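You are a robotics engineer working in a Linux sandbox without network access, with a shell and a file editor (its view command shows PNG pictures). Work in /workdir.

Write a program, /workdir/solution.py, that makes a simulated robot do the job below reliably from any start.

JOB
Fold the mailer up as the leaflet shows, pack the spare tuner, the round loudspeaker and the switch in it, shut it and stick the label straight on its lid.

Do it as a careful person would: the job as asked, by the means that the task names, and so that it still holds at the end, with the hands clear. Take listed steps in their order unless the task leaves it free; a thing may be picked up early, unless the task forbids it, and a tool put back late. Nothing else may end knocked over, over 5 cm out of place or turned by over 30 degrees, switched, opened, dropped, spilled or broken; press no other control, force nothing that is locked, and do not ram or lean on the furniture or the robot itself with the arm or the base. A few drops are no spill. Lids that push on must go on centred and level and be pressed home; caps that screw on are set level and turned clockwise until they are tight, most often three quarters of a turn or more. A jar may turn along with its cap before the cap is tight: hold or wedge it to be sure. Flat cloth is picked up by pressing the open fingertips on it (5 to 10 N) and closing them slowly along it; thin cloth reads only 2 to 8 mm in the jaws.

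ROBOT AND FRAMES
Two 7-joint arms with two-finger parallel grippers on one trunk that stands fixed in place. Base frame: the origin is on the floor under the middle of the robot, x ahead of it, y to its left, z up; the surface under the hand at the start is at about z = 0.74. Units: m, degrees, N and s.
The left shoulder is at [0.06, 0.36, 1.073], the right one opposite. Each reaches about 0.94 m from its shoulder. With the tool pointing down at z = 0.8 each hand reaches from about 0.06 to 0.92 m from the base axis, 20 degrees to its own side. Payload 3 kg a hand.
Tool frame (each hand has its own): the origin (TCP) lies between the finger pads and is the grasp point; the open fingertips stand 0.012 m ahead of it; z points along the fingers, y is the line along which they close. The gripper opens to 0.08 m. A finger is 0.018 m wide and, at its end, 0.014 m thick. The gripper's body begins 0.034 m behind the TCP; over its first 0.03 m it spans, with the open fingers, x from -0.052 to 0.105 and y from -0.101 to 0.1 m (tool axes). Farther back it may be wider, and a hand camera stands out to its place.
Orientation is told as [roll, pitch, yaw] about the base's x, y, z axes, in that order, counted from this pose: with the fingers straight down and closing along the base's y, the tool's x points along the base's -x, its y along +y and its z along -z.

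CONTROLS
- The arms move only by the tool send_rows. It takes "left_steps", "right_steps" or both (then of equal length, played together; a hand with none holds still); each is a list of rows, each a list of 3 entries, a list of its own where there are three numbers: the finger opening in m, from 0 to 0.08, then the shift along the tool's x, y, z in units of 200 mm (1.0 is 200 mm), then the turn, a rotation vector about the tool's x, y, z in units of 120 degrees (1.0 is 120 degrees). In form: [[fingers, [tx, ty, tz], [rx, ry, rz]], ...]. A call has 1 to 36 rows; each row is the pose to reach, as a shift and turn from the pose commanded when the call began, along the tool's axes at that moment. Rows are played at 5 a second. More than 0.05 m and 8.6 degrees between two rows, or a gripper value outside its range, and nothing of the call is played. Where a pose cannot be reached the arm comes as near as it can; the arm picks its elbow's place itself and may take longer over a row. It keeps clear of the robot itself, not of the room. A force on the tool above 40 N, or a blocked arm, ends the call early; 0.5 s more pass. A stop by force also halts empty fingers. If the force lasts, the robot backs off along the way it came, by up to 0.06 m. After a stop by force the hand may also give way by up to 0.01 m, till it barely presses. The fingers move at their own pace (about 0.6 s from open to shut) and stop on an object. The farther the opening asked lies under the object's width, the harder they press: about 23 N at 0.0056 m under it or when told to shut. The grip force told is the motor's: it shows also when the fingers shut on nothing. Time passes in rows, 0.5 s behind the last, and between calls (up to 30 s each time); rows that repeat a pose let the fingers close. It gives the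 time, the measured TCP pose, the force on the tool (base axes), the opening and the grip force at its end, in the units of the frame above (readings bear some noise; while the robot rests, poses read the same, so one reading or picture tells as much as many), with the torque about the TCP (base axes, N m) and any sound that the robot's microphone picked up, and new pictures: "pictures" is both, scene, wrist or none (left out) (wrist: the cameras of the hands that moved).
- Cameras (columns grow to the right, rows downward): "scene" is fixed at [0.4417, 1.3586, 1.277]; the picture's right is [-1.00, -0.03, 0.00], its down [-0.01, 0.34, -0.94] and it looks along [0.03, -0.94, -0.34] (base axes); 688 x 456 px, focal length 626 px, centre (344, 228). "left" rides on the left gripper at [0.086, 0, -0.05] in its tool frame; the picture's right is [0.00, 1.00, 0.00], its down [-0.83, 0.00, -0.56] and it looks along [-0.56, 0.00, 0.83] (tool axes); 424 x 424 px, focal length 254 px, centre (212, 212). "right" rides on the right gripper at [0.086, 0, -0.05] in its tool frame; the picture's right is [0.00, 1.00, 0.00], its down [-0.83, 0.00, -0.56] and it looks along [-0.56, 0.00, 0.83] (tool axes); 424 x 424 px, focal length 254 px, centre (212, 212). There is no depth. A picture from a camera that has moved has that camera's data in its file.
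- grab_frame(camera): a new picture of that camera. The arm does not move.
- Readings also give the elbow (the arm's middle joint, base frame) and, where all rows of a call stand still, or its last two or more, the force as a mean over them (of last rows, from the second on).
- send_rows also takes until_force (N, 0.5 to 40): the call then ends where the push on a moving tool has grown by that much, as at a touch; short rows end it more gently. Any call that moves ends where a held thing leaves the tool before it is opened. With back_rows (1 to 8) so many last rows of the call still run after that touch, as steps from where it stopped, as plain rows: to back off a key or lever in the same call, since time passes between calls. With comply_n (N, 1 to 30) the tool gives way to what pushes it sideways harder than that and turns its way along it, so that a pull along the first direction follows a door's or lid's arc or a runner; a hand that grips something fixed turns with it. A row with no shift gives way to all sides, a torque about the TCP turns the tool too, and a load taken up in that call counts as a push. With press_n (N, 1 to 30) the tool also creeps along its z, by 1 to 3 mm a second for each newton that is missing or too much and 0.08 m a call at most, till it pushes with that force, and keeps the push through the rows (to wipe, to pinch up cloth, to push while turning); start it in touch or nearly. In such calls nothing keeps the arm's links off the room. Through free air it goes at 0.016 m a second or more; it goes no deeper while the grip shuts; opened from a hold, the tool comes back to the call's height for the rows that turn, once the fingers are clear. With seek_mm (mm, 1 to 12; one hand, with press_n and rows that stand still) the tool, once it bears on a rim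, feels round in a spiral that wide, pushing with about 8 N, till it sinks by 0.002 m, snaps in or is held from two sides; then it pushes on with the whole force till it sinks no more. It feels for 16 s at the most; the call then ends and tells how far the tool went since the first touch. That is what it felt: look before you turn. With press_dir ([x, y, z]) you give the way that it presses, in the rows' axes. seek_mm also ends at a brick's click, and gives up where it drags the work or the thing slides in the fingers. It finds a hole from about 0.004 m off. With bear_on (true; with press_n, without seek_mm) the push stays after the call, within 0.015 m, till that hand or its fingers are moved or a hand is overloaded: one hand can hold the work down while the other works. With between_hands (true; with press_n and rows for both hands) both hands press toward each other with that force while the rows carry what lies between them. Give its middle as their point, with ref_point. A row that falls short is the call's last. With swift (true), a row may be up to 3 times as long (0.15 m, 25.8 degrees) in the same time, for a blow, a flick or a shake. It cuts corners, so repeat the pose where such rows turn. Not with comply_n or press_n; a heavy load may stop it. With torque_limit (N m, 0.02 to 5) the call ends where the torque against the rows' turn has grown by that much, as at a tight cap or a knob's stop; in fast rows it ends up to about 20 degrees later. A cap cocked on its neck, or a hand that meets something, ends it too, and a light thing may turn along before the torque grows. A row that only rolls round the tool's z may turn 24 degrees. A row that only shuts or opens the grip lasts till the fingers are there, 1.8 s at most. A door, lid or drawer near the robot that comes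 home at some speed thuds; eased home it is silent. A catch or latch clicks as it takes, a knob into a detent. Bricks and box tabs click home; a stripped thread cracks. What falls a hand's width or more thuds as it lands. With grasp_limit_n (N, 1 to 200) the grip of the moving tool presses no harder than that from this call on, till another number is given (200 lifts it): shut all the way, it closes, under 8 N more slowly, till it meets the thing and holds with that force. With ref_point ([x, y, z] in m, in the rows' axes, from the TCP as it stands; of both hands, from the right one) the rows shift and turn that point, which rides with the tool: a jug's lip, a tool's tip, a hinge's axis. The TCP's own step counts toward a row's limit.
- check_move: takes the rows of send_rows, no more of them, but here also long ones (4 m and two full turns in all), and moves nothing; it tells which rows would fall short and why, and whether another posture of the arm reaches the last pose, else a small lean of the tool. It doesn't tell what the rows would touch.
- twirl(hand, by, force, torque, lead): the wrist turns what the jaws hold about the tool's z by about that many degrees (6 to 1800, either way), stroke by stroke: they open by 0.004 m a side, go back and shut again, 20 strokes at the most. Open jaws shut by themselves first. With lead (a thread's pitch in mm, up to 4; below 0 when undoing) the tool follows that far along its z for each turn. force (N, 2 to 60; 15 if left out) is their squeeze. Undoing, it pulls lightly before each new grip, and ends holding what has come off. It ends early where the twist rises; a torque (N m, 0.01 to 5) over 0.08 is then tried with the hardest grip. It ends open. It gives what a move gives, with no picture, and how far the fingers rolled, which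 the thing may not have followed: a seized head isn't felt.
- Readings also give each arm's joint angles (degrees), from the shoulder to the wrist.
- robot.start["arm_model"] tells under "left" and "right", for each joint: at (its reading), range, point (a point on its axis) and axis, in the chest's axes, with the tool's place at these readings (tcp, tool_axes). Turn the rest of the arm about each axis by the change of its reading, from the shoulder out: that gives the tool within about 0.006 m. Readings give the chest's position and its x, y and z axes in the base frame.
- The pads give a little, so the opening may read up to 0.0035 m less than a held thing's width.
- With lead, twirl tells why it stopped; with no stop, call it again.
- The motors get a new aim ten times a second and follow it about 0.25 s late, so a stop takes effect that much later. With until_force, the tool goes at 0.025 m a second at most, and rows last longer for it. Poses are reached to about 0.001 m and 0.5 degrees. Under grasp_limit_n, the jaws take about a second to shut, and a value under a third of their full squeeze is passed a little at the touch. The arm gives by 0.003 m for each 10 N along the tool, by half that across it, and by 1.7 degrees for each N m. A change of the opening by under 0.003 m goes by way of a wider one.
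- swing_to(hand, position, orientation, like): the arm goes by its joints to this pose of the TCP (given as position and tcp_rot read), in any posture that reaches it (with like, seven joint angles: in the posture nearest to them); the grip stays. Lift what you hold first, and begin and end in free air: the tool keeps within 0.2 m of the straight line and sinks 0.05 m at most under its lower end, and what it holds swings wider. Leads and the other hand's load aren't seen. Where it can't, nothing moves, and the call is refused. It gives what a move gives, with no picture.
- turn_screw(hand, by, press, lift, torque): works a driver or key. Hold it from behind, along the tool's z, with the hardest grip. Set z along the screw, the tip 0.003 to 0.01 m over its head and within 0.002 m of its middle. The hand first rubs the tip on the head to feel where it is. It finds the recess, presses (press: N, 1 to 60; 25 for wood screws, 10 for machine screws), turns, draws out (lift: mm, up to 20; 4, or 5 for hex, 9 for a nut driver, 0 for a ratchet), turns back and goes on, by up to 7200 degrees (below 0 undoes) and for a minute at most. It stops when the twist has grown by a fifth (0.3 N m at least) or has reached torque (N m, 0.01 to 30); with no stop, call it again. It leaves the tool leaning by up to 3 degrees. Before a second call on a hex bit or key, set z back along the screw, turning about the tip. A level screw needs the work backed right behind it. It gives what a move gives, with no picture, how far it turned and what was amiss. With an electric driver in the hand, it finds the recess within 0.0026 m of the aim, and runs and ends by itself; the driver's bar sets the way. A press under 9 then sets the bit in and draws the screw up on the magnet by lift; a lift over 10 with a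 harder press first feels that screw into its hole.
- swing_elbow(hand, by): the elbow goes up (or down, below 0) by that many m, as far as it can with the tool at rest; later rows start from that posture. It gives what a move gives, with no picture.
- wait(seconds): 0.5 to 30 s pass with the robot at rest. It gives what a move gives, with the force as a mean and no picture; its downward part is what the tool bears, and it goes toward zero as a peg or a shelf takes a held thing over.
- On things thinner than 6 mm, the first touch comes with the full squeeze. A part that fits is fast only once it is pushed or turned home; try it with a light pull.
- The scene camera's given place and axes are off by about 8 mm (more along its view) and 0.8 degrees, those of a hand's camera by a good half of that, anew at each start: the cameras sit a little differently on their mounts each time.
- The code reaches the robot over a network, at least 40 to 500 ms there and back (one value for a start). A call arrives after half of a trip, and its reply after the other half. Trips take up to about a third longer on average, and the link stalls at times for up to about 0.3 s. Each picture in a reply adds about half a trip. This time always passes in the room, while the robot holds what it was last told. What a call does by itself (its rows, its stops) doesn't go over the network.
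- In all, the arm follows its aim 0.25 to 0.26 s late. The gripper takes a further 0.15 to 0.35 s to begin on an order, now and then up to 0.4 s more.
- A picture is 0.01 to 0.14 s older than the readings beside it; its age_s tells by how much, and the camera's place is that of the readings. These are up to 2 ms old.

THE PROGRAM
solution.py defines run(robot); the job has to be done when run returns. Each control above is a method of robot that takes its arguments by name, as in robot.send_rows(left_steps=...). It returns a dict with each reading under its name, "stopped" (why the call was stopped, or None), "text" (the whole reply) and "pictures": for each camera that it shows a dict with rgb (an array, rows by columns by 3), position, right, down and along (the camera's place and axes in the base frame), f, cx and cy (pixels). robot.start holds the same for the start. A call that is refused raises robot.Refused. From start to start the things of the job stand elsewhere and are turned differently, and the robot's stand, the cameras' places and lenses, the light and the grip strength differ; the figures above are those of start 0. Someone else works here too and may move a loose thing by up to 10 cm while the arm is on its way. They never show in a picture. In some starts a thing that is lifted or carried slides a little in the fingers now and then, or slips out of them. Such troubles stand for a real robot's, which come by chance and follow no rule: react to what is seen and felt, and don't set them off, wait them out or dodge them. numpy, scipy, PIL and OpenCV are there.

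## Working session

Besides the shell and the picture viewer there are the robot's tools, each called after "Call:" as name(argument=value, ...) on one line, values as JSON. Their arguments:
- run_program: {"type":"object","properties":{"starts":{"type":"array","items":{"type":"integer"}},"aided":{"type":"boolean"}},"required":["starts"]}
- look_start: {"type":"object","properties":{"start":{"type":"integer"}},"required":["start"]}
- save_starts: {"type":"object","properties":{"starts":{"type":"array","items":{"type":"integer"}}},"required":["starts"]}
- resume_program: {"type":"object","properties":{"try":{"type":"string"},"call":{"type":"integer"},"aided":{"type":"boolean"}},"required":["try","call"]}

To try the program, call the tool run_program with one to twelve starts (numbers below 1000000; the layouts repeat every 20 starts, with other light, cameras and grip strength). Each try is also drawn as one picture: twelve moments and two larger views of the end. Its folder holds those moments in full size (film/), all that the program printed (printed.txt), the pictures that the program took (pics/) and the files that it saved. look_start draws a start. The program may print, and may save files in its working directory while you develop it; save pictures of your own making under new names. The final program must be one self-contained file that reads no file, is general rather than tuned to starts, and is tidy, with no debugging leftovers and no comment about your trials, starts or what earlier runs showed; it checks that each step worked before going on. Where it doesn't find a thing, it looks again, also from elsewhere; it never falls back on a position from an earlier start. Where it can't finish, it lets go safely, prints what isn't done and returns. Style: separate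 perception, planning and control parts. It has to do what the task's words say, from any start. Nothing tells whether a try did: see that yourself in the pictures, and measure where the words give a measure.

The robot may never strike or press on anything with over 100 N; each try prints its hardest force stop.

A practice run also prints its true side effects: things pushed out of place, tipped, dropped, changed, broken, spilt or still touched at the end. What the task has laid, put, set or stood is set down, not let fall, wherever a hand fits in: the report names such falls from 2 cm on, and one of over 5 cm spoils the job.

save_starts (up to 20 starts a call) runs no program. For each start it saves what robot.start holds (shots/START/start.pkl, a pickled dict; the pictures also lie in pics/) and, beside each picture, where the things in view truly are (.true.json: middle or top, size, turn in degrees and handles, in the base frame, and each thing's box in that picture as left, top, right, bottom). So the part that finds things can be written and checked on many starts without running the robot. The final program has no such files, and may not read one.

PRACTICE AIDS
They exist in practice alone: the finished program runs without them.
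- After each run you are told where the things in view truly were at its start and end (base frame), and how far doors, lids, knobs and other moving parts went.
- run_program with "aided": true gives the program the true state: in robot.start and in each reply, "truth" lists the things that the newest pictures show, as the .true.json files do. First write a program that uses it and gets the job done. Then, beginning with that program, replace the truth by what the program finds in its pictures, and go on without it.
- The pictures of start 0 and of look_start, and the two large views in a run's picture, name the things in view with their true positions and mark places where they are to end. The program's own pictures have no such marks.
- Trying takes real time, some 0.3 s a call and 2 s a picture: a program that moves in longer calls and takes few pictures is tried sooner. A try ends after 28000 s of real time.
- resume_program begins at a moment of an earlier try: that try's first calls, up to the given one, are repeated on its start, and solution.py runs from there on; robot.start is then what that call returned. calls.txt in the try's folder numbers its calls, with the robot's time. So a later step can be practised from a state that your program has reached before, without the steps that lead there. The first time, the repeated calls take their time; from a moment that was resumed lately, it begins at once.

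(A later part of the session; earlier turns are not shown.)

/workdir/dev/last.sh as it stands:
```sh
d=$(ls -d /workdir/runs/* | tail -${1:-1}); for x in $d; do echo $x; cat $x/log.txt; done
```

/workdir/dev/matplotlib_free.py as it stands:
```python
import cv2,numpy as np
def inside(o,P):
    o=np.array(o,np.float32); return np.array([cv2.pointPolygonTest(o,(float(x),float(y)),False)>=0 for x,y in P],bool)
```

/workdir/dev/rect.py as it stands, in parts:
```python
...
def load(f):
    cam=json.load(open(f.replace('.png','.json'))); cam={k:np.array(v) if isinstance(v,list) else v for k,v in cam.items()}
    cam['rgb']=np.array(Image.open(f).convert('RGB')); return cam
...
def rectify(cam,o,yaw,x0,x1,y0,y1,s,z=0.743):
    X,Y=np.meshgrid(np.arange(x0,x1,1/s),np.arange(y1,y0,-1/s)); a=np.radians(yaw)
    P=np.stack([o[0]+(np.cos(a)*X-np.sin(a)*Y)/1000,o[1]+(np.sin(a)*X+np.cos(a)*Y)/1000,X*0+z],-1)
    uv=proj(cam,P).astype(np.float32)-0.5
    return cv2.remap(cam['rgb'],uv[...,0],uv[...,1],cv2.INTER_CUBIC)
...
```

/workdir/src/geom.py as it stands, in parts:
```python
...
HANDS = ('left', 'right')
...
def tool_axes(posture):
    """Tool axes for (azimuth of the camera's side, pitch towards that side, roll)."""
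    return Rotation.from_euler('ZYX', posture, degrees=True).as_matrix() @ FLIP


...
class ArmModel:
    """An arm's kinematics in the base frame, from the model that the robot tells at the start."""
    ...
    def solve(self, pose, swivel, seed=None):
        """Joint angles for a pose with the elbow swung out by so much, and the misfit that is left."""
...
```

```bash
cd /workdir; sh dev/last.sh
```

```text
/workdir/runs/029_start16
like [-66.9  46.3  77.5 142.1 -77.5  27.   20.2] 4.867219995724209e-13
swung [161.1 104.  161.5 -40.   24.    0.   79.9] [-66.1  43.7  76.6 142.3 -75.8  24.7  19.6] sw 42 err [ 0.4 -0.4 -0.3  0.1  0.   0.2] 3.4
ok [161.1 104.  161.5 -40.   24.    0.   80. ] [-66.1  43.7  76.6 142.3 -75.6  24.7  19.6] sw 42 err [ 0.2  0.1 -0.1  0.   0.   0.2] 7.3
ok [153.6  19.8 165.3 -90.   18.    0.   80. ] [-77.8  21.   99.7 154.1 -69.5  28.7  81.8] sw 21 err [-0.9  0.3  0.6  0.   0.2  0.1] 11.0
ok [105.8  36.9 169.9 -85.   24.    6.   80. ] [-57.3   9.2  87.9 148.1 -67.1  26.5  85.4] sw 9 err [-0.5  0.6  0.2  0.2  0.   0.1] 13.5
ok [150. -60. 170. -90.   0.   0.  80.] [-81.9  37.  107.8 159.1 -51.8  46.7  70.7] sw 35 err [-1.2 -1.8  0.5  0.   0.4 -0.3] 15.0
ok [150. -60. 170.   0.   0.   0.  80.] [-74.8  52.2 101.  157.  -64.2  59.6 -11.1] sw 52 err [-1.1 -0.7 -1.   0.  -0.1  0.1] 18.2
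ok [150. -60. 170.  90.   0.   0.  80.] [-71.8  64.7  98.8 155.7 -71.2  70.3 -97.8] sw 64 err [ 1.2 -0.1 -0.1  0.3  0.1  0.2] 21.5
ok [150. 150. 170.  90.  20.   0.  80.] [ -44.8   69.3   83.   106.7  -54.5   88.6 -123.5] sw 69 err [-1.3  0.7 -1.1  0.1  0.2  0.2] 23.4
  # 9 the right forearm leant on something, up to 43 N | stopped in row 10 (right hand): the arm was blocked (forearm on something outside); the commanded pose is now the measured one
stopped in row 10 (right hand): the arm was blocked (forearm on something outside); the commanded pose is now the measured one [231.5  66.7 192.1  40.4   9.    0.3  80. ] [-78.6  56.7  93.3 140.  -55.5  64.5 -77. ] sw 58 err [0. 0. 0. 0. 0. 0.] 26.7
like [-54.7  21.8  67.1 147.5 -37.7   6.6  -5.6] 1.2838718155767588e-13
swung [161.1 104.  161.5 -40.   24.    0.   80. ] [-54.6  21.8  67.1 147.6 -36.2   6.6  -7. ] sw 20 err [ 0.4  0.3 -0.4  0.   0.  -0.3] 29.4
ok [161.1 104.  161.5 -40.   24.    0.   80. ] [-54.6  21.8  67.2 147.6 -36.2   6.6  -7.1] sw 20 err [ 0.2  0.4 -0.5  0.2 -0.1 -0.2] 33.3
ok [153.6  19.8 165.3 -90.   18.    0.   80. ] [-97.    8.3 119.3 156.1 -52.6  17.5  70.8] sw 7 err [ 2.2 -0.8  0.2 -0.1  0.1  0.1] 37.0
ok [105.8  36.9 169.9 -85.   24.    6.   80. ] [-92.9   0.  123.5 149.8 -56.   19.   78.8] sw -0 err [-1.   0.3 -0.5 -0.1  0.  -0. ] 39.6
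ok [150. -60. 170. -90.   0.   0.  80.] [-94.2  23.5 122.2 160.7 -34.   37.3  58.3] sw 20 err [-0.8 -0.6 -0.7  0.2  0.1  0.1] 41.3
ok [150. -60. 170.   0.   0.   0.  80.] [-81.6  35.3 108.  158.6 -50.1  46.1 -20.3] sw 34 err [ 0.4 -0.1  0.2  0.  -0.1  0.1] 44.6
ok [150. -60. 170.  90.   0.   0.  80.] [ -74.8   51.8  101.   156.8  -63.7   59.2 -101.4] sw 51 err [-0.2  0.4 -0.1 -0.1  0.   0.2] 47.9
ok [150. 150. 170.  90.  20.   0.  80.] [ -43.7   58.3   76.6  108.5  -45.3   81.2 -128.6] sw 56 err [-3.4 -2.4  0.2  0.1  0.3  0.2] 49.8
ok [300.  -0. 210.   0.   0.   0.  80.] [-111.    41.6  115.3  156.8  -47.1   54.9  -46.8] sw 39 err [ 1.9 -0.1  0.4 -0.1  0.  -0.1] 53.2
like [-65.1  46.4  77.3 141.5 -78.   27.3  21.7] 5.82521578830978e-13
swung [-161.1  104.   161.5  220.    24.    -0.    80. ] [-64.2  43.8  76.3 141.7 -75.9  25.2  20.9] sw 42 err [-0.4 -0.3 -0.3 -0.1 -0.2 -0.1] 56.4
ok [-161.1  104.   161.5  220.    24.    -0.    80. ] [-64.2  43.8  76.3 141.7 -75.8  25.2  20.9] sw 42 err [-0.3 -0.3 -0.3 -0.1 -0.2 -0.1] 60.2
ok [-153.6   19.8  165.3  270.    18.    -0.    80. ] [-74.4  20.6  97.5 153.1 -69.2  28.6  82.6] sw 20 err [ 0.5  0.3  0.  -0.2  0.2  0.1] 64.0
ok [-105.8   36.9  169.9  265.    24.    -6.    80. ] [-51.   10.2  82.9 147.  -67.   28.   86. ] sw 10 err [-0.7  0.6 -0.9 -0.1 -0.3 -0.2] 66.4
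ok [-150.  -60.  170.  270.    0.   -0.   80.] [-78.5  35.  106.3 157.8 -50.3  45.7  71.1] sw 34 err [-0.3  0.4 -2.  -0.1  0.1  0. ] 68.1
ok [-150.  -60.  170.  180.    0.   -0.   80.] [-72.3  51.3 100.3 155.6 -63.1  59.1 -10.8] sw 51 err [ 1.2  0.3  0.1 -0.2  0.1  0.2] 71.4
ok [-150.  -60.  170.   90.    0.   -0.   80.] [-69.6  63.9  98.5 154.8 -70.8  69.9 -96.5] sw 64 err [ 0.   0.1  0.5 -0.2  0.1 -0.1] 74.8
ok [-150.  150.  170.   90.   20.   -0.   80.] [ -43.1   68.8   82.2  105.8  -53.9   87.9 -123.3] sw 68 err [-0.5 -2.3 -2.2 -0.3  0.2 -0.2] 76.6
ok [-300.    0.  210.  180.    0.   -0.   80.] [-101.7   53.6  108.6  155.3  -58.    64.5  -37.4] sw 52 err [ 1.7 -0.2 -1.5  0.3 -0.2 -0.2] 80.3
like [-52.5  22.   65.9 146.7 -39.7   6.8  -2.8] 4.4273999681731525e-13
swung [-161.1  104.   161.5  220.    24.    -0.    80. ] [-52.4  22.4  65.6 146.5 -40.9   6.9  -1.8] sw 20 err [ 0.7 -0.1 -0.4  0.1  0.1  0.1] 82.6
ok [-161.1  104.   161.5  220.    24.    -0.    80. ] [-52.4  22.3  65.6 146.5 -40.9   6.8  -1.8] sw 20 err [ 0.2 -0.2 -0.4  0.   0.1  0. ] 86.5
ok [-153.6   19.8  165.3  270.    18.    -0.    80. ] [-91.9   7.8 115.7 155.5 -52.   17.5  71.6] sw 7 err [ 0.3 -0.  -0.4  0.   0.   0.3] 90.2
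ok [-105.8   36.9  169.9  265.    24.    -6.    80. ] [-87.7  -1.5 119.5 149.  -53.2  18.3  77.5] sw -1 err [ 0.  -0.2 -0.3  0.  -0.   0.3] 92.7
ok [-150.  -60.  170.  270.    0.   -0.   80.] [-90.6  23.1 119.7 159.5 -34.2  37.6  59.4] sw 20 err [ 2.1  2.4 -0.5 -0.1  0.1 -0.1] 94.2
ok [-150.  -60.  170.  180.    0.   -0.   80.] [-77.9  36.8 105.7 157.4 -51.5  47.4 -18.4] sw 36 err [ 0.7  0.7  0.3 -0.3  0.   0. ] 97.5
ok [-150.  -60.  170.   90.    0.   -0.   80.] [ -72.    52.5   99.8  155.7  -64.4   60.  -100.1] sw 52 err [ 0.7  0.4 -1.3 -0.2  0.1  0. ] 100.8
ok [-150.  150.  170.   90.   20.   -0.   80.] [ -42.3   59.9   77.4  107.4  -46.5   82.1 -126.8] sw 58 err [-3.1  0.1  1.1  0.1  0.  -0.1] 102.7
ok [-300.    0.  210.  180.    0.   -0.   80.] [-108.7   42.8  114.5  156.5  -48.2   55.9  -44.4] sw 40 err [1.3 1.4 1.4 0.3 0.  0. ] 106.2
```

```bash
cd /workdir; cat > /tmp/t.py <<'EOF'
import sys; sys.path.insert(0,'/workdir/dev')
from clear import *
import pickle,time
np.set_printoptions(precision=0)
st=pickle.load(open('/workdir/shots/16/start.pkl','rb'))
M={h:ArmModel(st,h) for h in HANDS}
rec=pickle.load(open('/workdir/runs/029_start16/rec.pkl','rb'))
def fk(m,q):
    R,s=np.eye(3),np.zeros(3);P=[];A=[]
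    T=Rotation.from_rotvec(m.axes*np.radians(q-m.at)[:,None]).as_matrix()
    for p,a,o in zip(m.points,m.axes,T):
        P.append(R@p+s);A.append(R@a);R,s=R@o,s+R@(p-o@p)
    return np.array(P),np.array(A),R@m.tcp+s,R@m.tool
def follow(m,q,rows):
    for r in rows:
        for it in range(3):
            P,A,t,R=fk(m,q); J=np.vstack([np.cross(A,t-P).T/1000,A.T]); e=np.r_[(r[:3]-t)/1000,Rotation.from_matrix(tool_axes(r[3:6])@R.T).as_rotvec()]
            q=q+np.degrees(J.T@np.linalg.solve(J@J.T+1e-5*np.eye(6),e))
    return q
for h,q0,a0,rows,q1 in rec[:16]:
    q=follow(M[h],q0,rows); P=fk(M[h],q1)[0]; print(q-q1,'elbow',P[3],'wrist',P[4])
EOF
python /tmp/t.py; ls runs/029_start16/film
```

```text
[-0.  0.  0.  0.  0.  0. -0.] elbow [ 227. -540. 1288.] wrist [ 444. -308. 1057.]
[ 0.  0. -1. -0.  0. -0. -0.] elbow [ 160. -441. 1373.] wrist [ 362. -245. 1099.]
[ 0. -2. -1.  0.  2. -2. -1.] elbow [ 158. -361. 1384.] wrist [ 369. -184. 1104.]
[-1. -4.  2. -0.  4. -2. -3.] elbow [ 161. -517. 1340.] wrist [ 328. -241. 1117.]
[ 0.  0. -0. -0.  0.  0. -0.] elbow [ 201. -571. 1279.] wrist [ 341. -242. 1116.]
[ 0.  0.  0.  0. -0.  1.  1.] elbow [ 225. -601. 1219.] wrist [ 350. -243. 1117.]
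[ 0. -1. -1. -0.  1. -1. -0.] elbow [ 330. -513. 1175.] wrist [ 595. -228. 1119.]
[-25.  -2.  16.  16.  -3.   1.  38.] elbow [ 192. -600. 1250.] wrist [ 454. -332. 1133.]
[ 0. -0. -0.  0. -0. -0.  0.] elbow [ 207. -436. 1354.] wrist [ 411. -285. 1055.]
[-2. -0.  3.  0.  1. -0. -1.] elbow [ 130. -375. 1391.] wrist [ 350. -243. 1093.]
[-2. -0.  1. -0.  0. -0. -0.] elbow [ 131. -318. 1389.] wrist [ 358. -184. 1098.]
[ 1.  0. -1. -0. -1.  0.  1.] elbow [ 123. -451. 1380.] wrist [ 313. -230. 1116.]
[ 0.  1. -0. -0. -1.  0.  0.] elbow [ 161. -509. 1346.] wrist [ 330. -237. 1117.]
[-0. -0.  0. -0.  0.  0. -0.] elbow [ 200. -569. 1281.] wrist [ 343. -242. 1117.]
[ 1.  0. -0. -1. -0.  0.  0.] elbow [ 317. -495. 1223.] wrist [ 587. -228. 1123.]
[-1. -1.  1.  0.  1. -1. -1.] elbow [  64. -558. 1333.] wrist [ 358. -365. 1157.]
00_0s.png
01_7s.png
02_22s.png
03_27s.png
04_40s.png
05_48s.png
06_60s.png
07_67s.png
08_80s.png
09_87s.png
10_101s.png
11_106s.png
```

View /workdir/view/scenes12.png

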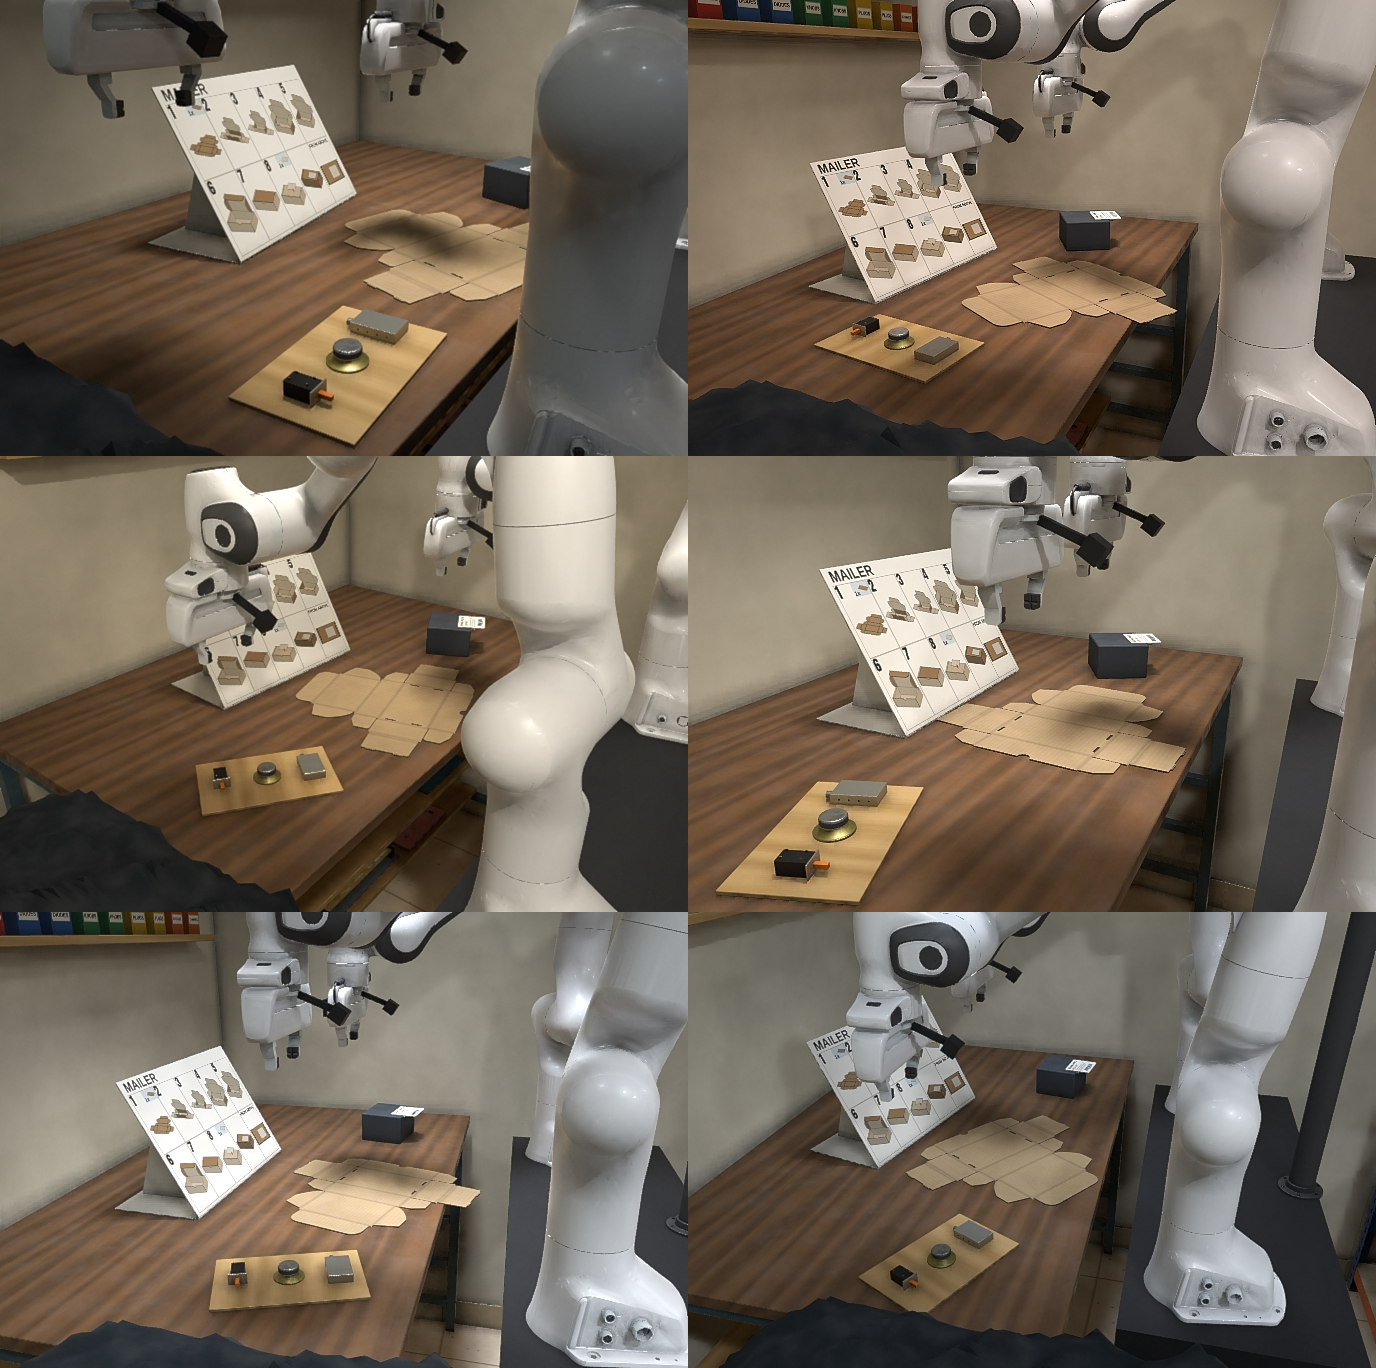

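```bash
cd /workdir; cat > /tmp/t.py <<'EOF'
import sys; sys.path.insert(0,'dev')
from rect import *
from maps import things
ims=[]
for s in range(20):
    cam=load(f'shots/{s}/pics/000_scene.png'); k=0.24
    im=np.ascontiguousarray(rectify(cam,(0,0),-90,-650,1100,100,1050,k,0.74))
    for v in range(-600,1100,100):
        cv2.line(im,(int((v+650)*k),0),(int((v+650)*k),8),(255,255,0)); 
        if v%200==0: cv2.putText(im,str(-v//100),(int((v+650)*k)-6,20),0,0.35,(255,255,0))
    for v in range(200,1100,100):
        cv2.line(im,(0,int((1050-v)*k)),(8,int((1050-v)*k)),(255,255,0)); cv2.putText(im,str(v//100),(10,int((1050-v)*k)+4),0,0.35,(255,255,0))
    cv2.line(im,(int(1250*k),0),(int(1250*k),300),(0,255,255)); cv2.putText(im,str(s),(380,220),0,0.6,(0,255,0),2); ims.append(im)
Image.fromarray(np.vstack([np.hstack(ims[i*4:i*4+4]) for i in range(5)])).save('view/m.png')
EOF
python /tmp/t.py
```

```text
(no output)
```

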